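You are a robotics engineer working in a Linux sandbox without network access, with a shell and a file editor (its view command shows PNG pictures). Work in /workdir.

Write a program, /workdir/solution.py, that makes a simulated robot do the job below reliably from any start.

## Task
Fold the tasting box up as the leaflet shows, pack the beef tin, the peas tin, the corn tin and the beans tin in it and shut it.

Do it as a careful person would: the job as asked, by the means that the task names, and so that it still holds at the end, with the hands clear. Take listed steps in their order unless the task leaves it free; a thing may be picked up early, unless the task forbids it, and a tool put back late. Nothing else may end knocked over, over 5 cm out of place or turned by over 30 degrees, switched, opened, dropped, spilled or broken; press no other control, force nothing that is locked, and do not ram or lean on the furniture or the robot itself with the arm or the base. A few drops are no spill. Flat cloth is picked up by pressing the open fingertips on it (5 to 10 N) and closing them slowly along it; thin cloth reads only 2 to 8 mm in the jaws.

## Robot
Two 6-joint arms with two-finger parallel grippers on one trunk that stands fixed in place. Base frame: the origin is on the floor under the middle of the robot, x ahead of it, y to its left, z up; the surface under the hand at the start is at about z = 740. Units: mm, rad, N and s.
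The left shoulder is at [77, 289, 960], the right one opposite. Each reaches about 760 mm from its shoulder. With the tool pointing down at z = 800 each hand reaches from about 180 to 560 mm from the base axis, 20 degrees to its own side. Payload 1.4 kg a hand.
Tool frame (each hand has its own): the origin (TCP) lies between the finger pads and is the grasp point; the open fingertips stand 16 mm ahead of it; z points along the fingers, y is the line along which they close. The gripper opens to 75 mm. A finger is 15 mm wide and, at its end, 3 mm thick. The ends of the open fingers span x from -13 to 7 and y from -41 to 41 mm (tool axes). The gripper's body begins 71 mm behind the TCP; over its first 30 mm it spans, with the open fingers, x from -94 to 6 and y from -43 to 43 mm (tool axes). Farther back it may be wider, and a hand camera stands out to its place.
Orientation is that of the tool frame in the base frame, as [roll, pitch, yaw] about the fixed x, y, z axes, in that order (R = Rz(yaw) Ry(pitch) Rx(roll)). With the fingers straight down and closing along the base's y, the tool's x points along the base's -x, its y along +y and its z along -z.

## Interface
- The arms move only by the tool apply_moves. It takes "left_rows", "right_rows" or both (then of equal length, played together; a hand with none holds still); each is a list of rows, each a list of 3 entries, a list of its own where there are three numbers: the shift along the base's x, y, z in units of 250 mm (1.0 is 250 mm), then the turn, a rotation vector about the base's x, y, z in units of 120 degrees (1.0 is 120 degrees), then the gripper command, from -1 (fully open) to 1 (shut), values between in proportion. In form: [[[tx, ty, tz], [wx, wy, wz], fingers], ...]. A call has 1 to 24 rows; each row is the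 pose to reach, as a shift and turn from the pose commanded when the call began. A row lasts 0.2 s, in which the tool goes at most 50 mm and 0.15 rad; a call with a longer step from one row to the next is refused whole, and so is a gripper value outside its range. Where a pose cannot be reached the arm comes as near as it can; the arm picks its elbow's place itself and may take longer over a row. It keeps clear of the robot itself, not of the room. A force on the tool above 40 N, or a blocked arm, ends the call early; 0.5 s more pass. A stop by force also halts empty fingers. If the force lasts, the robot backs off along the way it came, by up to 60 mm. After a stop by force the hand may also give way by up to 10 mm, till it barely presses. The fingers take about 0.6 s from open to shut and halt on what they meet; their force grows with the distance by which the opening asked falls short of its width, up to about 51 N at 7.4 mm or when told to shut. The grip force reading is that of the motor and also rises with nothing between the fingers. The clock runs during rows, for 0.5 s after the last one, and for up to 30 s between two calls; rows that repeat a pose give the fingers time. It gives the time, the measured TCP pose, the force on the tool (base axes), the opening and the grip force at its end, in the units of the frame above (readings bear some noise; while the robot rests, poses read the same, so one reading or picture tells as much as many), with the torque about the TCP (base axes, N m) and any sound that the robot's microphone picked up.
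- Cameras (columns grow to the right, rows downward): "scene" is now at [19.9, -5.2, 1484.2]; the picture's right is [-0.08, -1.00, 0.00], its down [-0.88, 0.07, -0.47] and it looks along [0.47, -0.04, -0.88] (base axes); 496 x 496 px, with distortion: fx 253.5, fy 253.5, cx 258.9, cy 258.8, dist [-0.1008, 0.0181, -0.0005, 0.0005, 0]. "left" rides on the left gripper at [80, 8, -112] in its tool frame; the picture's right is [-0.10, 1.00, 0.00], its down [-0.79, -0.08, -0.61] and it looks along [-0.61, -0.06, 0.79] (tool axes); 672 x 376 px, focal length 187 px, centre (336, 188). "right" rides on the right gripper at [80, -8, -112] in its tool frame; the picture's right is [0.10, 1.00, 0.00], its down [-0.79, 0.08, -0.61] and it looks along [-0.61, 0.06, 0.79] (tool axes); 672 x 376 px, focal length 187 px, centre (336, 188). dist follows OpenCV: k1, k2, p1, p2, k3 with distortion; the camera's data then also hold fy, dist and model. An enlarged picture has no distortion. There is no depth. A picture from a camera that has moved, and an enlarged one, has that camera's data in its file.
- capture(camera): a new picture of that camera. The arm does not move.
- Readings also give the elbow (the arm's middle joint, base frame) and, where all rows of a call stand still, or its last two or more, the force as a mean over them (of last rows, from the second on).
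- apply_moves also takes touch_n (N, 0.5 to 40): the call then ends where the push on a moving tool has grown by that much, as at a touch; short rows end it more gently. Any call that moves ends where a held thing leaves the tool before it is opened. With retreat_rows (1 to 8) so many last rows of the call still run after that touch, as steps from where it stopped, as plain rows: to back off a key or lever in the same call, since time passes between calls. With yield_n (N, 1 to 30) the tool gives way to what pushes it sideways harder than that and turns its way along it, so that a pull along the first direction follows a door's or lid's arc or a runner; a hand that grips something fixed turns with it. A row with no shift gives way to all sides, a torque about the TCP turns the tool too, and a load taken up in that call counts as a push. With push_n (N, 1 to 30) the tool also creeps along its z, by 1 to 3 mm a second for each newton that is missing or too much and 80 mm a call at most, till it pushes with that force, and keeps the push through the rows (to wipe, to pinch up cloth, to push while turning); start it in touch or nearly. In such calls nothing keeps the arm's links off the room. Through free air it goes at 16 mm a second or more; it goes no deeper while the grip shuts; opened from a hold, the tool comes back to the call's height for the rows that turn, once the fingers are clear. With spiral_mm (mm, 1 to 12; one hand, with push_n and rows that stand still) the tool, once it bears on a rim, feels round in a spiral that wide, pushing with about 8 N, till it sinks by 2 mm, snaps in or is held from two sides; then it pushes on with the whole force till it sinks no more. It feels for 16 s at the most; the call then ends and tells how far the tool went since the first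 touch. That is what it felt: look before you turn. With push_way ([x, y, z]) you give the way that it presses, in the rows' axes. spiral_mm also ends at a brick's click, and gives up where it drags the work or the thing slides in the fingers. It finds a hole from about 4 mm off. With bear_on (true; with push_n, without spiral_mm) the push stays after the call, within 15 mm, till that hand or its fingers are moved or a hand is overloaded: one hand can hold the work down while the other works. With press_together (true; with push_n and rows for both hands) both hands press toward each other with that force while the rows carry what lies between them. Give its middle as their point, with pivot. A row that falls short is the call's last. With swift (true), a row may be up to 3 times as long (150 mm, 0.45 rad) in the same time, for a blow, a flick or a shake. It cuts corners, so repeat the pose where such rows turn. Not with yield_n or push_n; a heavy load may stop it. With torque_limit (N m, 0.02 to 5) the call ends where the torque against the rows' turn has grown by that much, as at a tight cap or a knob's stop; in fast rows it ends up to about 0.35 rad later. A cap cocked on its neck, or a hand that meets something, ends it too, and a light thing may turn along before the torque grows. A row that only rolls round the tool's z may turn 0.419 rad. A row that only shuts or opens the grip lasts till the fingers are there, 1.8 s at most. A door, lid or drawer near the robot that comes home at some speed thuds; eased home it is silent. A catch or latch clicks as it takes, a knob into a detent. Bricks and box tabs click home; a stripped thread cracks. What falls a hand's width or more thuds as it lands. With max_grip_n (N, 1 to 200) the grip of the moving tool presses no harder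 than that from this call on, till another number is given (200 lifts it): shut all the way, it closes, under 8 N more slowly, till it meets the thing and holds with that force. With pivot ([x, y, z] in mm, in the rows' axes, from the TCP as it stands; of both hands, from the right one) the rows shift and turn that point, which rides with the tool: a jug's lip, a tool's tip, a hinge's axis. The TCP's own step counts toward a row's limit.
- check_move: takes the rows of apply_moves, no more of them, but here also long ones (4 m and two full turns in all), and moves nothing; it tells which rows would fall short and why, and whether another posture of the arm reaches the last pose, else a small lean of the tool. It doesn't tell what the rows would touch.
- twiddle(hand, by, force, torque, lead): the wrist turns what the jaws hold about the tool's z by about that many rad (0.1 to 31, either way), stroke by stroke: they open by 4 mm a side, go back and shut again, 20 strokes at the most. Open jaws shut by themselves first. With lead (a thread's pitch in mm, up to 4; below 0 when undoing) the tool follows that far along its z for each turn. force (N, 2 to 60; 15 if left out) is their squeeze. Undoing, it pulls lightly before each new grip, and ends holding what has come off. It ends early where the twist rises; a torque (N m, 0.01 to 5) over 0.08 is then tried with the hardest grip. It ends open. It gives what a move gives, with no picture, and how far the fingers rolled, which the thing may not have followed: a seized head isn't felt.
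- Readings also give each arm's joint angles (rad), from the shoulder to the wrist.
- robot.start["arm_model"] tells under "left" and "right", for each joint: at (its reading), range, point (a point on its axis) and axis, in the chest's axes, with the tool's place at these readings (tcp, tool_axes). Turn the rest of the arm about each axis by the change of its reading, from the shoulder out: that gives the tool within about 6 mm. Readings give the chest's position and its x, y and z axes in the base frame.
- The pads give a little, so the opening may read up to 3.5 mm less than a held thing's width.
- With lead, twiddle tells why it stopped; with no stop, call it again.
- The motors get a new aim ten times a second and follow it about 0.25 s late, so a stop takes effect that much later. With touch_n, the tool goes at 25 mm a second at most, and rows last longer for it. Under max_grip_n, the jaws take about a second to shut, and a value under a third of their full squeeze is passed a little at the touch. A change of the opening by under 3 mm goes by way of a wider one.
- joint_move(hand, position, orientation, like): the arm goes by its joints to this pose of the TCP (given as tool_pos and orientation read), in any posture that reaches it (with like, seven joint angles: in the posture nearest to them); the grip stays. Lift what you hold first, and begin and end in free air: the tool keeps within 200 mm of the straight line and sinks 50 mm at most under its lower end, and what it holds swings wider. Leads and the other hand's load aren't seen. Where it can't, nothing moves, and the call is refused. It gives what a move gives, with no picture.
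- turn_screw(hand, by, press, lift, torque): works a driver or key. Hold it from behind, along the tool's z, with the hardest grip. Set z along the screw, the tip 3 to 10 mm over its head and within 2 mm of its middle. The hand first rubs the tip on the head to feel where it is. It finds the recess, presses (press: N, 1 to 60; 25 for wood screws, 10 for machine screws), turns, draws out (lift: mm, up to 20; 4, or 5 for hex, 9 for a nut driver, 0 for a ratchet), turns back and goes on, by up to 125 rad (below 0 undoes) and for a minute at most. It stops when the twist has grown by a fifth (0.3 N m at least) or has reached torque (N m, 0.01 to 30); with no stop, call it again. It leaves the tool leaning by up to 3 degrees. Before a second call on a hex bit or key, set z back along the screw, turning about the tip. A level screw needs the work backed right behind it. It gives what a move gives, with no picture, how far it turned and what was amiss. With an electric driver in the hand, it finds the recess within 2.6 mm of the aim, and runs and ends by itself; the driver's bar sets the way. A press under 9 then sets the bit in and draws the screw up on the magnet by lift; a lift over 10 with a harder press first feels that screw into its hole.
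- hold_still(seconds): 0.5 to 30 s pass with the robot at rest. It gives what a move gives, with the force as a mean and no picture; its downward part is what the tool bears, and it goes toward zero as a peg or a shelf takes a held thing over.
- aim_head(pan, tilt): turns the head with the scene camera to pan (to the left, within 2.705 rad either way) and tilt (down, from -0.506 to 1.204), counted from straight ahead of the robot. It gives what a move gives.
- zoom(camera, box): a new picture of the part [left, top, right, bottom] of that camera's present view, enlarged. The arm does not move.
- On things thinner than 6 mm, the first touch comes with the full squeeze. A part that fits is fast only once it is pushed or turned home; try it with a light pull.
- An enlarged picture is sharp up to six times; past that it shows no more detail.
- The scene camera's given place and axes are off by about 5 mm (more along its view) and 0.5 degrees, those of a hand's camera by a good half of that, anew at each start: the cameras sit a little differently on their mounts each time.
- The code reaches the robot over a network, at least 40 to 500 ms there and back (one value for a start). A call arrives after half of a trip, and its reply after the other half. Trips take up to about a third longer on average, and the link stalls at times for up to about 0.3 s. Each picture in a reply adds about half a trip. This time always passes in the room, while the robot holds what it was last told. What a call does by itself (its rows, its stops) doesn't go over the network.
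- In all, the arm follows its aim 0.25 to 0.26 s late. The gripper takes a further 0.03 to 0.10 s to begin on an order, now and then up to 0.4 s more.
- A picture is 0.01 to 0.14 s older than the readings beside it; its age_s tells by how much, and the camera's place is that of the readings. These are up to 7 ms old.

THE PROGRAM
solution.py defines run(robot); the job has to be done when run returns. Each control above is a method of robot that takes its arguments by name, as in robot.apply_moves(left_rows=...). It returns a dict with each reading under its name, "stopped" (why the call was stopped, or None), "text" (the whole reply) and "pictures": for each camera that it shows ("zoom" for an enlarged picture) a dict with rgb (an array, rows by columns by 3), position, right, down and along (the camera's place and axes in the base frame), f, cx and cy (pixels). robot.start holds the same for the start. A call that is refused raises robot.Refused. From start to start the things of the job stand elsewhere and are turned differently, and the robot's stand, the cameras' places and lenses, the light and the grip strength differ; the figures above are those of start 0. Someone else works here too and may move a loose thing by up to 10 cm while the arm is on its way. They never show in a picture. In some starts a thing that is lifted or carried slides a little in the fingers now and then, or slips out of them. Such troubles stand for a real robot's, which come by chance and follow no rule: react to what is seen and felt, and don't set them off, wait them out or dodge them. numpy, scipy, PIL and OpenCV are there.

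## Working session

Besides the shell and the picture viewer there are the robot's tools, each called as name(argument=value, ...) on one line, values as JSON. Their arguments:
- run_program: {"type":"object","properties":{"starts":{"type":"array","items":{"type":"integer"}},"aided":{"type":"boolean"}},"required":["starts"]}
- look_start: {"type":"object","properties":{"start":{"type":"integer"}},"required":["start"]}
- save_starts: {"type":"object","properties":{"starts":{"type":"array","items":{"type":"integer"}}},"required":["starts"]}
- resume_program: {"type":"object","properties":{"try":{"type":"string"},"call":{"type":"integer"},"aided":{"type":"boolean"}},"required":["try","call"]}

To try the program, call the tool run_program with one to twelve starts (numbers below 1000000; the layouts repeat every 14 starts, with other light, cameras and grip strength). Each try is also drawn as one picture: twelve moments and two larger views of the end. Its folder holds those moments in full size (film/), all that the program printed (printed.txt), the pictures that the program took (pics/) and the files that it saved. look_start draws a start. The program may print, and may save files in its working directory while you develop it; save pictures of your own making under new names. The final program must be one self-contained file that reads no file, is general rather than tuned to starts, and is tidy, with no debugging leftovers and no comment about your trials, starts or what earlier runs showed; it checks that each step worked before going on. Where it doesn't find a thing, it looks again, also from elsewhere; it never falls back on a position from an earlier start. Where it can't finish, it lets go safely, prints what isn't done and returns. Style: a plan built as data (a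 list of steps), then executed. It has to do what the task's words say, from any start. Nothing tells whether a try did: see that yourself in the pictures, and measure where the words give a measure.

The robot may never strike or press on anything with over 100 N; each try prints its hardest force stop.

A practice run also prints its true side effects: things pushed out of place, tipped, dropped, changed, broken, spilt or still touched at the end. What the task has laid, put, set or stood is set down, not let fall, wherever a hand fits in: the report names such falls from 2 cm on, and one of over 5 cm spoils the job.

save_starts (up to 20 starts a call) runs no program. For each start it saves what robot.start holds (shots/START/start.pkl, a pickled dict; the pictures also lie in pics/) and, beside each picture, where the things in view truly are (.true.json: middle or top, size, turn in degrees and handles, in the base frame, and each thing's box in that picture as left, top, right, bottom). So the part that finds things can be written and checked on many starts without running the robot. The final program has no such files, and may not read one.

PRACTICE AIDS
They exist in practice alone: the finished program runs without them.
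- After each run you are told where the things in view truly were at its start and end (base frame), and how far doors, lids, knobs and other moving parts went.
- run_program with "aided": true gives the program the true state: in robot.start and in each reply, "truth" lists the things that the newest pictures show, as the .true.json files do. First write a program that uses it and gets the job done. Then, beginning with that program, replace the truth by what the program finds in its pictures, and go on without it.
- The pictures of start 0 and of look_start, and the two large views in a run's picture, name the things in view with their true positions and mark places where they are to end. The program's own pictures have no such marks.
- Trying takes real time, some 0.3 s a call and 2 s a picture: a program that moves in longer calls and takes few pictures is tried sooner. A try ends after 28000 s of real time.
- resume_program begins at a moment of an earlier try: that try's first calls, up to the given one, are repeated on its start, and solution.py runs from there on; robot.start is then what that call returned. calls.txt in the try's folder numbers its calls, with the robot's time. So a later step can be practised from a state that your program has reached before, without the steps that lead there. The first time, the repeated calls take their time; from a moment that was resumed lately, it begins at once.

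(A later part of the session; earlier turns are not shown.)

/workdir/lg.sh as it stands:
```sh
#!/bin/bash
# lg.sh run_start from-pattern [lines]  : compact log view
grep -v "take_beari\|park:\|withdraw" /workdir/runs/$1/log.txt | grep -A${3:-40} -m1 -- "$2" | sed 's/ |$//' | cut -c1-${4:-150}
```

```bash
cd /workdir; ./lg.sh 068_start2 "=== raise the front" 95 170
```

```text
=== raise the front wall (call 369, 580 s real, 422 s robot)
[371] hold_down:1060 l p[-3,-85,63] e[0,-2,3] F[0,-1,2] o0
[373] hold_down:1061 l p[-3,-85,17] e[0,-2,2] F[-1,1,1] o0
[375] hold_down:1062 l p[-4,-87,-1] e[-1,-4,-16] F[-7,-6,25] o0
[376] SEE [453.2,6.2,4.6] d[-1.8,-2.8,-0.4] mis0.5  1s
[378] loosen_fro:1189 r p[93,27,77] e[1,-1,3] F[-1,1,1] o44
[380] loosen_fro:1190 r p[93,27,32] e[1,-1,3] F[0,0,2] o44
[382] loosen_fro:1190 r p[92,27,29] e[1,-1,2] F[2,-6,0] o44
[384] loosen_fro:1191 r p[88,30,28] e[1,2,1] F[4,-9,0] o2 | RS=85
[386] loosen_fro:1192 r p[93,-30,94] e[6,-4,-8] F[-2,6,-7] o3 | LFE=70 LS=72 RFE=81 FW=45 BW=-2 box[430,3,2]
[388] loosen_fro:1193 r p[94,10,58] e[7,-5,0] F[3,-6,0] o3 | LFE=67 RFE=69 FW=17 box[449,4,2]
[390] loosen_fro:1194 l p[-16,-105,68] e[4,6,-5] F[2,1,0] o0 | box[451,9,2]
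[392] loosen_fro:1195 r p[85,31,30] e[-2,3,3] F[2,-5,2] o3 | box[456,16,4]
[394] loosen_fro:1196 r p[85,31,31] e[-3,3,4] F[-1,0,0] o44
[399] SEE [454.5,12.8,3.9] d[-1.5,-3.2,-0.1] mis0.5 FW=18/17 RS=84/84 3s
[401] hold_down:1060 l p[-37,-4,62] e[-2,1,2] F[0,-2,2] o0
[403] hold_down:1061 l p[-37,-4,17] e[-2,1,2] F[1,0,2] o0
[405] hold_down:1062 l p[-36,-7,-2] e[-1,-2,-17] F[-5,-3,9] o0
[406] SEE [454.8,12.8,4.1] d[-1.2,-3.2,0.1] mis0.5  1s
[408] raise_fron:1211 r p[22,-142,55] e[2,0,2] F[0,0,2] o73 | BW=0
[410] raise_fron:1212 r p[22,-141,16] e[2,1,1] F[0,0,2] o73
[412] raise_fron:1215 r p[21,-131,19] e[1,-10,-1] F[2,-5,0] o74
[414] raise_fron:1215 r p[22,-127,29] e[2,-16,-6] F[-3,0,0] o74 | FW=22
[416] raise_fron:1215 r p[22,-120,43] e[2,-14,-6] F[-2,-1,0] o74 | RS=81 FW=28 WT=2 IW=2
[418] raise_fron:1215 r p[22,-111,55] e[2,-9,-5] F[0,-2,-3] o65 | RS=78 FW=36 WT=5 IW=4 box[457,14,4]
[420] raise_fron:1215 r p[21,-98,68] e[1,-6,-5] F[0,-2,-4] o55 | LFE=72 RFE=74 RS=75 FW=47 WT=7 IW=6
[422] raise_fron:1215 r p[21,-85,78] e[1,-6,-2] F[1,-4,-1] o46 | LFE=78 RFE=78 RS=73 FW=59
[424] raise_fron:1215 r p[22,-72,80] e[2,-8,-2] F[3,-6,1] o35 | LFE=83 RFE=83 FW=72
[426] raise_fron:1215 r p[24,-55,77] e[4,-8,-1] F[0,-2,4] o30 | LFE=90 RFE=90 FW=89
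[428] raise_fron:1215 r p[23,-43,72] e[3,-10,-1] F[4,-7,6] o30 | LFE=114 RFE=114 FW=97 WT=12 IW=8
[430] raise_fron:1216 r p[17,-129,133] e[-3,2,0] F[0,-1,-2] o60 | LFE=72 RFE=71 FW=47 WT=1 IW=1
[437] SEE [456.2,8.5,4.7] d[-1.8,-5.5,0.7] mis1.2 FW=28/47 WT=72/1 IW=6/1 LFE=67/72 RS=84/72 4s
=== roll the inner wall down into its slots (call 437, 691 s real, 497 s robot)
[439] hold_down:1060 l p[-37,-5,62] e[-2,0,2] F[0,0,2] o0
[441] hold_down:1061 l p[-37,-4,17] e[-2,1,2] F[0,0,1] o0
[443] hold_down:1062 l p[-35,-6,-2] e[0,-1,-17] F[-4,-2,10] o0
[444] SEE [456.5,10.8,4.5] d[-1.5,-3.2,0.5] mis0.6  2s
[446] roll_front:1235 r p[42,-163,119] e[4,-1,-1] F[2,-1,0] o0
[448] roll_front:1239 r p[37,-127,56] e[-1,0,1] F[2,-3,1] o0 | LFE=77 RFE=76 RS=71 FW=58
[450] roll_front:1241 r p[38,-101,73] e[0,-1,1] F[2,-3,1] o0 | LFE=83 LBE=91 RFE=83 FW=73
[452] roll_front:1241 r p[38,-77,77] e[0,-3,0] F[2,-4,0] o0 | LFE=89 RFE=89 FW=87 WT=3
[454] roll_front:1241 r p[38,-62,74] e[0,-8,-1] F[2,-7,4] o0 | LFE=108 RFE=106 FW=95 WT=9 IW=6
[456] roll_front:1244 r p[39,-64,61] e[1,-5,2] F[1,-3,7] o40 | LFE=117 LBE=89 RFE=112 WT=34 IW=12 box[461,11,6]
[458] roll_front:1244 r p[39,-60,52] e[1,-3,4] F[3,-6,13] o45 | LFE=123 LS=74 RFE=124 RS=74 FW=98 WT=51
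[460] roll_front:1244 r p[40,-60,45] e[2,-3,8] F[6,-12,28] o45 | LFE=126 RFE=128 WT=53 IW=14
[462] roll_front:1244 r p[38,-57,52] e[0,0,21] F[2,-4,18] o38 | LFE=127 LS=76 WT=56 STOP stopped in row 3 (right hand): the force on the tool passed its limit at 40 N (th
!! roll the inner wall down into its slots: stopped in row 3 (right hand): the force on the tool passed its limit at 40 N (the readings are from after the stop); the comm
[471] SEE [468.5,8.2,7.1] d[-2.5,-2.8,0.1] mis0.6 FW=57/63 WT=4/29 IW=2/1 LS=78/75 LFE=77/77 RS=75/76 RFE=77/78 8s
[473] hold_down:1060 l p[-37,-5,61] e[-2,0,1] F[0,0,0] o0 | FW=54
[475] hold_down:1061 l p[-36,-5,17] e[-1,0,2] F[0,-1,2] o0
[477] hold_down:1062 l p[-35,-7,-2] e[0,-2,-17] F[-3,-1,9] o0
[478] SEE [462.2,7.0,7.5] d[-8.8,-4.0,0.5] mis1.1 FW=63/54 1s
[480] roll_front:1235 r p[42,-164,119] e[4,-2,-1] F[2,-3,1] o0
[482] roll_front:1239 r p[38,-125,57] e[0,3,1] F[1,-3,0] o0
[484] roll_front:1241 r p[37,-100,73] e[-1,0,0] F[1,-4,1] o0 | LFE=79 LS=74 RFE=80 FW=60
[486] roll_front:1241 r p[38,-76,78] e[0,-2,0] F[2,-4,0] o0 | LFE=86 RFE=86 FW=78
[488] roll_front:1241 r p[38,-57,75] e[0,-3,0] F[2,-4,1] o0 | LFE=96 RFE=96 FW=90 WT=33
[490] roll_front:1244 r p[38,-59,63] e[0,0,3] F[2,-1,5] o40 | LFE=107 LS=77 RFE=107 RS=77 FW=94 WT=48 IW=8 box[471,9,7]
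[492] roll_front:1244 r p[39,-56,53] e[1,1,5] F[2,-3,9] o45 | LFE=112 LS=81 RFE=112 RS=81 WT=59 IW=14
[494] roll_front:1244 r p[38,-56,44] e[0,1,8] F[4,-8,17] o45 | LS=83 RS=83 WT=50 IW=38
[496] roll_front:1244 r p[39,-55,43] e[1,2,12] F[5,-10,27] o38 | FW=92 WT=48 IW=47
[498] roll_front:1244 r p[37,-58,38] e[-1,1,14] F[5,-6,30] o36 | LFE=109 LS=84 RFE=109 RS=84 WT=39 IW=60
[500] roll_front:1244 r p[38,-63,34] e[0,-1,16] F[7,-7,35] o31 | LFE=104 RFE=104 WT=19 IW=90
[502] roll_front:1247 l p[-51,-10,62] e[4,5,-18] F[1,3,-2] o0 | LFE=90 LS=86 RFE=89 RS=87 FW=88 WT=56 box[475,11,8]
[505] roll_front:1249 l p[-58,-72,79] e[-3,-4,-1] F[2,3,0] o0
[507] roll_front:1250 l p[-55,-68,63] e[0,0,3] F[0,0,2] o0
[509] roll_front:1250 l p[-56,-69,60] e[-1,-1,2] F[0,1,1] o0
[511] roll_front:1253 l p[-55,-71,47] e[0,-3,-10] F[-6,1,16] o0 | WT=59 IW=88
[513] roll_front:1254 r p[37,-58,7] e[-1,6,2] F[0,-2,0] o30 | WT=68 IW=86 box[474,9,7]
[515] roll_front:1256 r p[35,-63,6] e[-3,7,1] F[1,0,-1] o18 | LS=88 WT=71 IW=99 STOP stopped in row 2 (right hand): the held thing left the tool; the commanded pose is no
[517] roll_front:1256 r p[35,-64,5] e[-3,6,1] F[-1,5,-1] o17 | WT=74 IW=97
[519] roll_front:1256 r p[36,-67,5] e[-2,3,1] F[0,1,0] o12 | RS=89 WT=78 IW=100 STOP stopped in row 2 (right hand): the held thing left the tool; the commanded pose is no
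[521] roll_front:1256 r p[36,-67,4] e[-2,3,0] F[-1,4,0] o12 | WT=81 IW=98 HEARD click, click
[523] roll_front:1256 r p[36,-68,4] e[-2,2,0] F[-1,1,0] o10 | FW=90
[525] roll_front:1256 r p[36,-68,4] e[-2,2,0] F[1,1,0] o9
[527] roll_front:1256 r p[36,-68,4] e[-2,2,0] F[1,1,0] o9
[529] roll_front:1257 r p[37,-71,4] e[-1,-1,0] F[-1,0,0] o30
[531] roll_front:1260 r p[61,-67,61] e[-2,3,-3] F[0,0,-1] o30
[533] roll_front:1261 l p[-52,-69,43] e[3,2,-4] F[-6,2,22] o0 | WT=85 IW=94
[542] SEE [473.5,4.5,7.5] d[-1.5,-3.5,0.5] mis0.5 FW=99/89 WT=90/87 IW=90/92 LS=91/89 LFE=90/90 RS=90/89 RFE=90/90 7s
=== fold the lid's right wing (call 542, 874 s real, 602 s robot)
[543] TIN beef scene [421,271,39] d[-3.2,-5.0,0.0,0.0]
[543] TIN peas scene [488,404,113] d[-4.5,-6.5,0.0,1.0]
[544] TIN corn scene [484,-232,46] d[-2.5,-3.2,0.0,0.5]
[544] TIN beans scene [495,-383,90] d[-2.0,-1.8,0.0,1.5]
[546] slide_box:1037 r p[86,-2,79] e[-1,-2,2] F[1,-5,0] o36
[548] slide_box:1038 r p[85,-1,35] e[-2,-1,3] F[0,1,1] o36
[550] slide_box:1038 r p[86,-1,32] e[-2,-2,2] F[2,-6,0] o36
[552] slide_box:1039 r p[85,2,32] e[-3,1,2] F[2,-6,1] o2 | box[475,11,8]
[554] slide_box:1040 r p[72,-146,32] e[-1,2,2] F[1,5,6] o2 | box[339,3,0]
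[556] slide_box:1041 r p[72,-145,32] e[-1,3,2] F[1,0,0] o36
[560] SEE [338.8,-1.5,0.4] d[-0.2,-4.5,0.4] mis0.3 RS=92/89 2s
[562] hold_down:1060 r p[98,192,62] e[3,0,2] F[1,0,2] o0
[564] hold_down:1061 r p[97,192,17] e[2,0,2] F[0,0,2] o0
[566] hold_down:1062 r p[96,191,-1] e[1,-1,-16] F[3,-3,11] o0
[567] SEE [338.8,-0.8,0.1] d[-0.2,-3.8,0.1] mis0.7  1s
```

```bash
cd /workdir; ./lg.sh 068_start0 "=== raise the front" 75 170; ls runs/068_start0 runs/068_start0/film; ls start0/pics pics | head -30
```

```text
=== raise the front wall (call 349, 607 s real, 425 s robot)
[351] hold_down:1060 l p[-4,-85,62] e[-1,-2,2] F[0,0,2] o0
[353] hold_down:1061 l p[-2,-84,16] e[1,-1,1] F[-1,0,1] o0
[355] hold_down:1062 l p[-3,-87,-2] e[0,-4,-17] F[-7,-6,27] o0
[356] SEE [407.2,-1.8,-7.6] d[0.2,3.2,0.4] mis0.3  2s
[358] loosen_fro:1189 r p[95,27,77] e[3,-1,2] F[0,-1,1] o44
[360] loosen_fro:1190 r p[94,28,32] e[2,0,3] F[0,0,1] o44
[362] loosen_fro:1190 r p[93,27,29] e[2,-1,2] F[2,-4,2] o44
[364] loosen_fro:1191 r p[88,27,29] e[2,-1,1] F[-1,2,2] o2 | RS=84
[366] loosen_fro:1192 r p[94,-36,93] e[8,-9,-8] F[-3,4,-9] o2 | RFE=81 LFE=73 LS=74 FW=46 BW=-1 box[381,-7,-11]
[368] loosen_fro:1193 r p[94,7,57] e[8,-8,0] F[3,-3,2] o2 | RS=86 RFE=68 LFE=70 FW=17 box[400,-11,-11]
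[370] loosen_fro:1194 l p[-16,-106,65] e[3,6,-7] F[1,1,-1] o0 | box[402,-6,-10]
[372] loosen_fro:1195 r p[87,27,30] e[0,-1,3] F[2,-3,2] o2 | RS=84 box[406,-2,-8]
[374] loosen_fro:1196 r p[86,28,29] e[0,0,2] F[0,-2,2] o44
[379] SEE [407.2,0.8,-7.8] d[1.2,2.8,0.2] mis0.3 FW=18/17 RS=85/84 3s
[381] hold_down:1060 l p[-38,-6,62] e[-3,-1,2] F[0,0,2] o0
[383] hold_down:1061 l p[-38,-4,17] e[-3,1,2] F[0,0,1] o0
[385] hold_down:1062 l p[-37,-7,-2] e[-2,-2,-17] F[-3,-4,9] o0
[386] SEE [407.2,1.2,-7.6] d[1.2,3.2,0.4] mis0.3  1s
[388] raise_fron:1211 r p[22,-141,57] e[2,1,4] F[1,0,1] o75
[390] raise_fron:1212 r p[24,-141,18] e[4,1,3] F[1,-1,2] o75
[392] raise_fron:1215 r p[22,-131,19] e[2,-10,-1] F[0,-5,2] o75
[394] raise_fron:1215 r p[21,-128,29] e[1,-17,-6] F[-2,-2,-1] o75 | FW=21
[396] raise_fron:1215 r p[21,-122,42] e[1,-16,-7] F[-1,-3,0] o75 | RS=81 WT=2 FW=27 IW=2
[398] raise_fron:1215 r p[21,-111,55] e[1,-9,-6] F[0,-2,-2] o65 | RS=78 RFE=71 WT=5 FW=37 IW=4
[400] raise_fron:1215 r p[21,-98,69] e[1,-6,-3] F[-1,-1,-4] o56 | RS=74 RFE=74 LFE=73 WT=7 FW=49 IW=6
[402] raise_fron:1215 r p[22,-82,79] e[2,-3,-1] F[3,-4,0] o45 | RFE=80 LFE=79 LS=72 FW=63 box[407,-4,-8]
[404] raise_fron:1215 r p[23,-71,79] e[3,-7,-3] F[0,-3,1] o35 | RFE=84 LFE=84 FW=75
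[406] raise_fron:1215 r p[25,-55,74] e[5,-8,-5] F[-2,-1,2] o30 | RFE=92 LFE=92 FW=91 IW=4
[408] raise_fron:1215 r p[24,-43,71] e[4,-11,-2] F[4,-7,7] o30 | RS=72 RFE=117 LFE=116 WT=14 FW=97 IW=9
[410] raise_fron:1216 r p[13,-131,133] e[-7,1,0] F[0,0,-1] o60 | RFE=71 LFE=72 WT=1 FW=48 IW=1
[417] SEE [408.2,-2.2,-7.4] d[1.2,1.8,0.6] mis1.3 FW=48/48 WT=-2/1 IW=8/1 RS=84/71 4s
=== roll the inner wall down into its slots (call 417, 727 s real, 503 s robot)
[419] hold_down:1060 l p[-38,-5,61] e[-3,0,1] F[0,-3,1] o0
[421] hold_down:1061 l p[-37,-5,16] e[-2,0,1] F[-1,0,0] o0
[423] hold_down:1062 l p[-36,-6,-2] e[-1,-1,-17] F[-4,-2,10] o0
[424] SEE [408.2,-1.2,-7.4] d[1.2,2.8,0.6] mis0.5  2s
[426] roll_front:1235 r p[42,-164,117] e[4,-2,-3] F[4,-1,0] o0
[428] roll_front:1239 r p[39,-129,55] e[1,-1,0] F[1,-2,-1] o0 | RS=71 RFE=76 LFE=76 FW=58
[430] roll_front:1241 r p[38,-102,72] e[0,-2,-1] F[1,-2,-2] o0 | RFE=83 LFE=83 FW=73
[432] roll_front:1241 r p[38,-78,78] e[0,-4,0] F[2,-3,0] o0 | RFE=89 LFE=89 WT=3 FW=87
[434] roll_front:1241 r p[38,-62,74] e[0,-8,0] F[3,-6,3] o0 | RFE=109 LFE=109 WT=9 FW=96 IW=7
[436] roll_front:1244 r p[39,-63,62] e[1,-4,2] F[2,-2,7] o40 | RFE=115 LFE=116 LBE=92 WT=37 IW=13 box[409,-7,-7]
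[438] roll_front:1244 r p[40,-58,52] e[2,-1,4] F[3,-6,14] o44 | RS=73 RFE=128 LFE=126 WT=50 FW=99
[440] roll_front:1244 r p[41,-58,45] e[3,-1,9] F[9,-14,32] o44 | RFE=130 LFE=129 LS=74 WT=52 IW=15 BW=0
[442] roll_front:1244 r p[40,-58,50] e[2,-1,19] F[3,-5,15] o45 | RFE=132 LFE=131 WT=56 STOP stopped in row 2 (right hand): the force on the tool passed its limit at 48 N 
!! roll the inner wall down into its slots: stopped in row 2 (right hand): the force on the tool passed its limit at 48 N (the readings are from after the stop); the comm
[451] SEE [417.8,-3.2,-5.5] d[0.8,5.8,-0.5] mis0.5 FW=57/65 WT=90/29 IW=90/1 LS=79/74 LFE=78/77 RS=71/74 RFE=76/77 8s
[453] hold_down:1060 l p[-37,-4,63] e[-2,1,3] F[0,0,1] o0 | FW=56
[455] hold_down:1061 l p[-36,-3,15] e[-1,2,0] F[-2,-2,1] o0
[457] hold_down:1062 l p[-35,-6,-2] e[0,-1,-17] F[-3,-2,10] o0
[458] SEE [415.8,-5.2,-4.8] d[-1.2,3.8,0.2] mis1.5 FW=65/56 2s
[460] roll_front:1235 r p[42,-164,120] e[4,-2,0] F[2,-1,-1] o0
[462] roll_front:1239 r p[36,-125,57] e[-2,3,2] F[2,-1,1] o0
[464] roll_front:1241 r p[37,-100,74] e[-1,0,1] F[1,-2,1] o0 | RFE=80 LFE=79 FW=61
[466] roll_front:1241 r p[38,-74,79] e[0,0,1] F[1,-3,0] o0 | RFE=86 LFE=86 FW=80
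[468] roll_front:1241 r p[39,-57,75] e[1,-3,0] F[2,-4,1] o0 | RFE=97 LFE=98 WT=33 FW=90
[470] roll_front:1244 r p[39,-58,62] e[1,1,2] F[1,-2,5] o40 | RS=77 RFE=109 LFE=109 LS=77 WT=51 FW=94 IW=10
[472] roll_front:1244 r p[38,-56,52] e[0,1,4] F[3,-3,8] o45 | RS=81 RFE=113 LFE=113 LS=81 WT=58 IW=17
[474] roll_front:1244 r p[40,-56,44] e[2,1,8] F[6,-10,24] o45 | RS=82 LS=82 WT=47 IW=42
[476] roll_front:1244 r p[41,-56,40] e[3,1,9] F[7,-11,27] o40 | WT=43 FW=92 IW=52
[478] roll_front:1244 r p[38,-59,41] e[0,1,18] F[0,-2,4] o52 | RS=85 RFE=94 LFE=94 LS=85 WT=49 IW=54 STOP stopped in row 2 (right hand): the force on the tool passed its 
!! roll the inner wall down into its slots: stopped in row 2 (right hand): the force on the tool passed its limit at 44 N (the readings are from after the stop); the comm
[487] SEE [419.0,-6.5,-4.4] d[1.0,4.5,-0.4] mis0.4 FW=57/56 WT=87/30 IW=2/31 LS=87/83 LFE=77/83 RS=82/84 RFE=77/83 7s
[489] hold_down:1060 l p[-38,-3,62] e[-3,2,2] F[-1,-1,1] o0
[491] hold_down:1061 l p[-37,-4,17] e[-2,1,2] F[-1,0,2] o0
[493] hold_down:1062 l p[-37,-5,-2] e[-2,0,-17] F[-4,-2,9] o0
[494] SEE [419.5,-7.8,-4.0] d[1.5,3.2,-0.0] mis0.4  2s
[496] roll_front:1235 r p[44,-162,120] e[6,0,0] F[3,-1,0] o0
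[498] roll_front:1239 r p[38,-126,55] e[0,2,0] F[1,-2,0] o0
[500] roll_front:1241 r p[38,-99,74] e[0,1,1] F[2,-2,0] o0
[502] roll_front:1241 r p[36,-74,79] e[-2,0,1] F[2,-3,0] o0 | RS=83 RFE=85 LFE=85 FW=67
[504] roll_front:1241 r p[37,-56,76] e[-1,-2,1] F[2,-3,2] o0 | RFE=87 LFE=87 LS=82 WT=32 FW=78
[506] roll_front:1244 r p[37,-60,62] e[-1,-1,3] F[0,0,3] o40 | WT=43 FW=75 IW=45
[508] roll_front:1244 r p[39,-59,55] e[1,-2,7] F[6,-5,27] o45 | WT=64 FW=72 IW=34
[510] roll_front:1244 r p[36,-42,48] e[-2,15,11] F[1,1,8] o45 | RS=89 RFE=89 LFE=89 LS=89 WT=80 FW=86 IW=49
runs/068_start0:
calls.txt
film
film.png
log.txt
pics
printed.txt
rec.pkl
solution.py
state.pkl

runs/068_start0/film:
00_0s.png
01_28s.png
02_50s.png
03_85s.png
04_113s.png
05_166s.png
06_212s.png
07_295s.png
08_366s.png
09_510s.png
10_599s.png
11_680s.png
pics:
all.png
blank_rect.png
leaf.png
m.png
m2.png

start0/pics:
000_left.json
000_left.png
000_right.json
000_right.png
000_scene.json
000_scene.png
```

```bash
cd /workdir; for s in 1 3 10; do echo "## $s"; grep "loosen_fro" runs/068_start$s/log.txt | cut -c1-210 | head -18; done; cat ed.py; cat off.py
```

```text
## 1
[393] loosen_fro:1189 r p[94,28,77] e[2,0,3] F[0,0,1] o44 |
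[395] loosen_fro:1190 r p[94,28,32] e[2,0,3] F[0,-1,2] o44 |
[397] loosen_fro:1190 r p[93,27,28] e[3,-1,1] F[2,-4,2] o44 |
[399] loosen_fro:1191 r p[89,29,28] e[3,1,1] F[2,-3,1] o12 |
[401] loosen_fro:1192 r p[92,-32,95] e[5,-5,-7] F[-2,5,-9] o3 | RFE=82 RS=84 LFE=72 LS=72 FW=47 BW=-1 box[374,-6,-2]
[403] loosen_fro:1193 r p[92,12,58] e[5,-2,0] F[2,-3,1] o3 | RFE=68 RS=86 LFE=68 FW=17 box[394,-7,-2]
[405] loosen_fro:1194 l p[-15,-106,68] e[5,7,-4] F[2,3,-1] o0 | box[394,-4,-3]
[407] loosen_fro:1195 r p[86,29,30] e[-1,1,2] F[3,-4,2] o2 | BW=0 box[400,0,-2]
[409] loosen_fro:1196 r p[86,28,29] e[0,0,2] F[1,-3,1] o44 | RS=82
## 3
[395] loosen_fro:1189 r p[94,27,77] e[2,-1,2] F[-1,-1,2] o44 |
[397] loosen_fro:1190 r p[93,29,32] e[1,1,3] F[0,-1,2] o44 |
[399] loosen_fro:1190 r p[93,28,29] e[2,1,2] F[0,0,1] o44 |
[401] loosen_fro:1191 r p[89,27,28] e[2,-1,0] F[-1,1,0] o9 | RS=78
[403] loosen_fro:1192 r p[88,-29,100] e[1,-2,-2] F[0,0,-1] o0 | LS=77 RS=82 box[402,-2,-2] STOP stopped in row 11 (right hand): the held thing left the tool; the commanded pose is now the measured one
[405] loosen_fro:1192 r p[88,-29,100] e[1,-2,-1] F[-3,2,1] o0 |
[407] loosen_fro:1193 r p[85,20,59] e[-2,6,2] F[1,-3,0] o0 |
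[409] loosen_fro:1194 l p[-15,-104,68] e[4,7,-4] F[1,2,0] o0 | FW=7
[411] loosen_fro:1195 r p[86,30,28] e[-1,3,0] F[3,-4,0] o0 |
[413] loosen_fro:1196 r p[86,30,28] e[-1,2,1] F[0,-1,1] o44 | RS=72 box[402,-13,-2]
[465] loosen_fro:1189 r p[93,28,77] e[1,0,3] F[-1,-1,2] o44 |
[467] loosen_fro:1190 r p[94,28,32] e[2,0,3] F[0,-1,2] o44 |
[469] loosen_fro:1190 r p[93,27,29] e[2,-1,1] F[1,-4,1] o44 |
[471] loosen_fro:1191 r p[89,28,28] e[3,-1,1] F[3,-3,1] o12 | RS=77
[473] loosen_fro:1192 r p[95,-35,94] e[9,-9,-8] F[-3,4,-8] o2 | LFE=73 LS=74 FW=47 RFE=81 RS=84 box[376,-21,-4]
[475] loosen_fro:1193 r p[94,9,57] e[7,-5,-1] F[3,-3,2] o2 | LFE=70 FW=17 RFE=70 RS=86 box[397,-22,-4]
[477] loosen_fro:1194 l p[-15,-107,67] e[4,6,-6] F[2,2,-1] o0 | RS=85 box[400,-17,-4]
[479] loosen_fro:1195 r p[85,31,29] e[-2,3,1] F[1,-2,2] o2 | box[406,-11,-3]
## 10
[387] loosen_fro:1189 r p[93,28,75] e[1,0,0] F[0,0,2] o44 |
[389] loosen_fro:1190 r p[94,28,29] e[2,0,0] F[0,-1,1] o44 |
[391] loosen_fro:1190 r p[93,27,29] e[3,0,-1] F[2,-3,1] o44 |
[393] loosen_fro:1191 r p[87,29,30] e[1,2,0] F[1,-1,0] o10 | RS=83
[395] loosen_fro:1192 r p[94,-34,96] e[8,-8,-8] F[-2,4,-9] o3 | LFE=70 LS=72 RFE=81 FW=46 BW=-1 box[375,6,-2]
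[397] loosen_fro:1193 r p[94,8,60] e[8,-6,0] F[3,-5,1] o3 | LFE=67 RFE=70 RS=86 FW=17 box[395,5,-2]
[399] loosen_fro:1194 l p[-17,-102,69] e[3,8,-3] F[1,2,0] o0 | RFE=67 box[397,10,-2]
[401] loosen_fro:1195 r p[85,28,32] e[-1,0,3] F[2,-3,3] o2 | RS=84 box[401,17,0]
[403] loosen_fro:1196 r p[86,28,31] e[0,0,2] F[2,-4,1] o44 | RS=82
def sub(path,a,b,n=1):
    path='/workdir/src/'+[f for f in __import__('os').listdir('/workdir/src') if f.startswith(path)][0]
    s=open(path).read(); assert a in s,(path,a); open(path,'w').write(s.replace(a,b) if n==0 else s.replace(a,b,n))
def block(path,start,end,new):
    path='/workdir/src/'+[f for f in __import__('os').listdir('/workdir/src') if f.startswith(path)][0]
    s=open(path).read(); a=s.index(start); b=s.index(end,a+1) if end else len(s); open(path,'w').write(s[:a]+new+s[b:])
# offline helpers
import pickle,glob,numpy as np,cv2
src=''.join(open(f).read() for f in sorted(glob.glob('/workdir/src/[a-y]_*.py')))
exec(src,globals())
np.set_printoptions(precision=1,suppress=True,linewidth=170)
def recs(path,kinds=None):
    out=[]
    with open(path,'rb') as f:
        while True:
            try: r=pickle.load(f)
            except EOFError: break
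            if kinds is None or r['kind'] in kinds: out.append(r)
    return out
def pic(d):
    p=Picture({**d['shot'],'rgb':cv2.imdecode(d['jpg'],1)}); p.colours-=d['white']; p.position,p.axes=d['position'],d['axes']
    p.clear=np.unpackbits(d['clear'])[:p.brightness.size].reshape(p.brightness.shape).astype(np.float32); p.camera=d['camera']; p.shot=d['shot']; return p
def tpose(r):
    b=r['truth']['tasting box']; return np.array([*b['centre'][:2],(b['yaw']+270)%360-180])
def tangles(r): return {n:t['now'] for n,t in r['truth'].items() if 'now' in t and n in PANELS}
```

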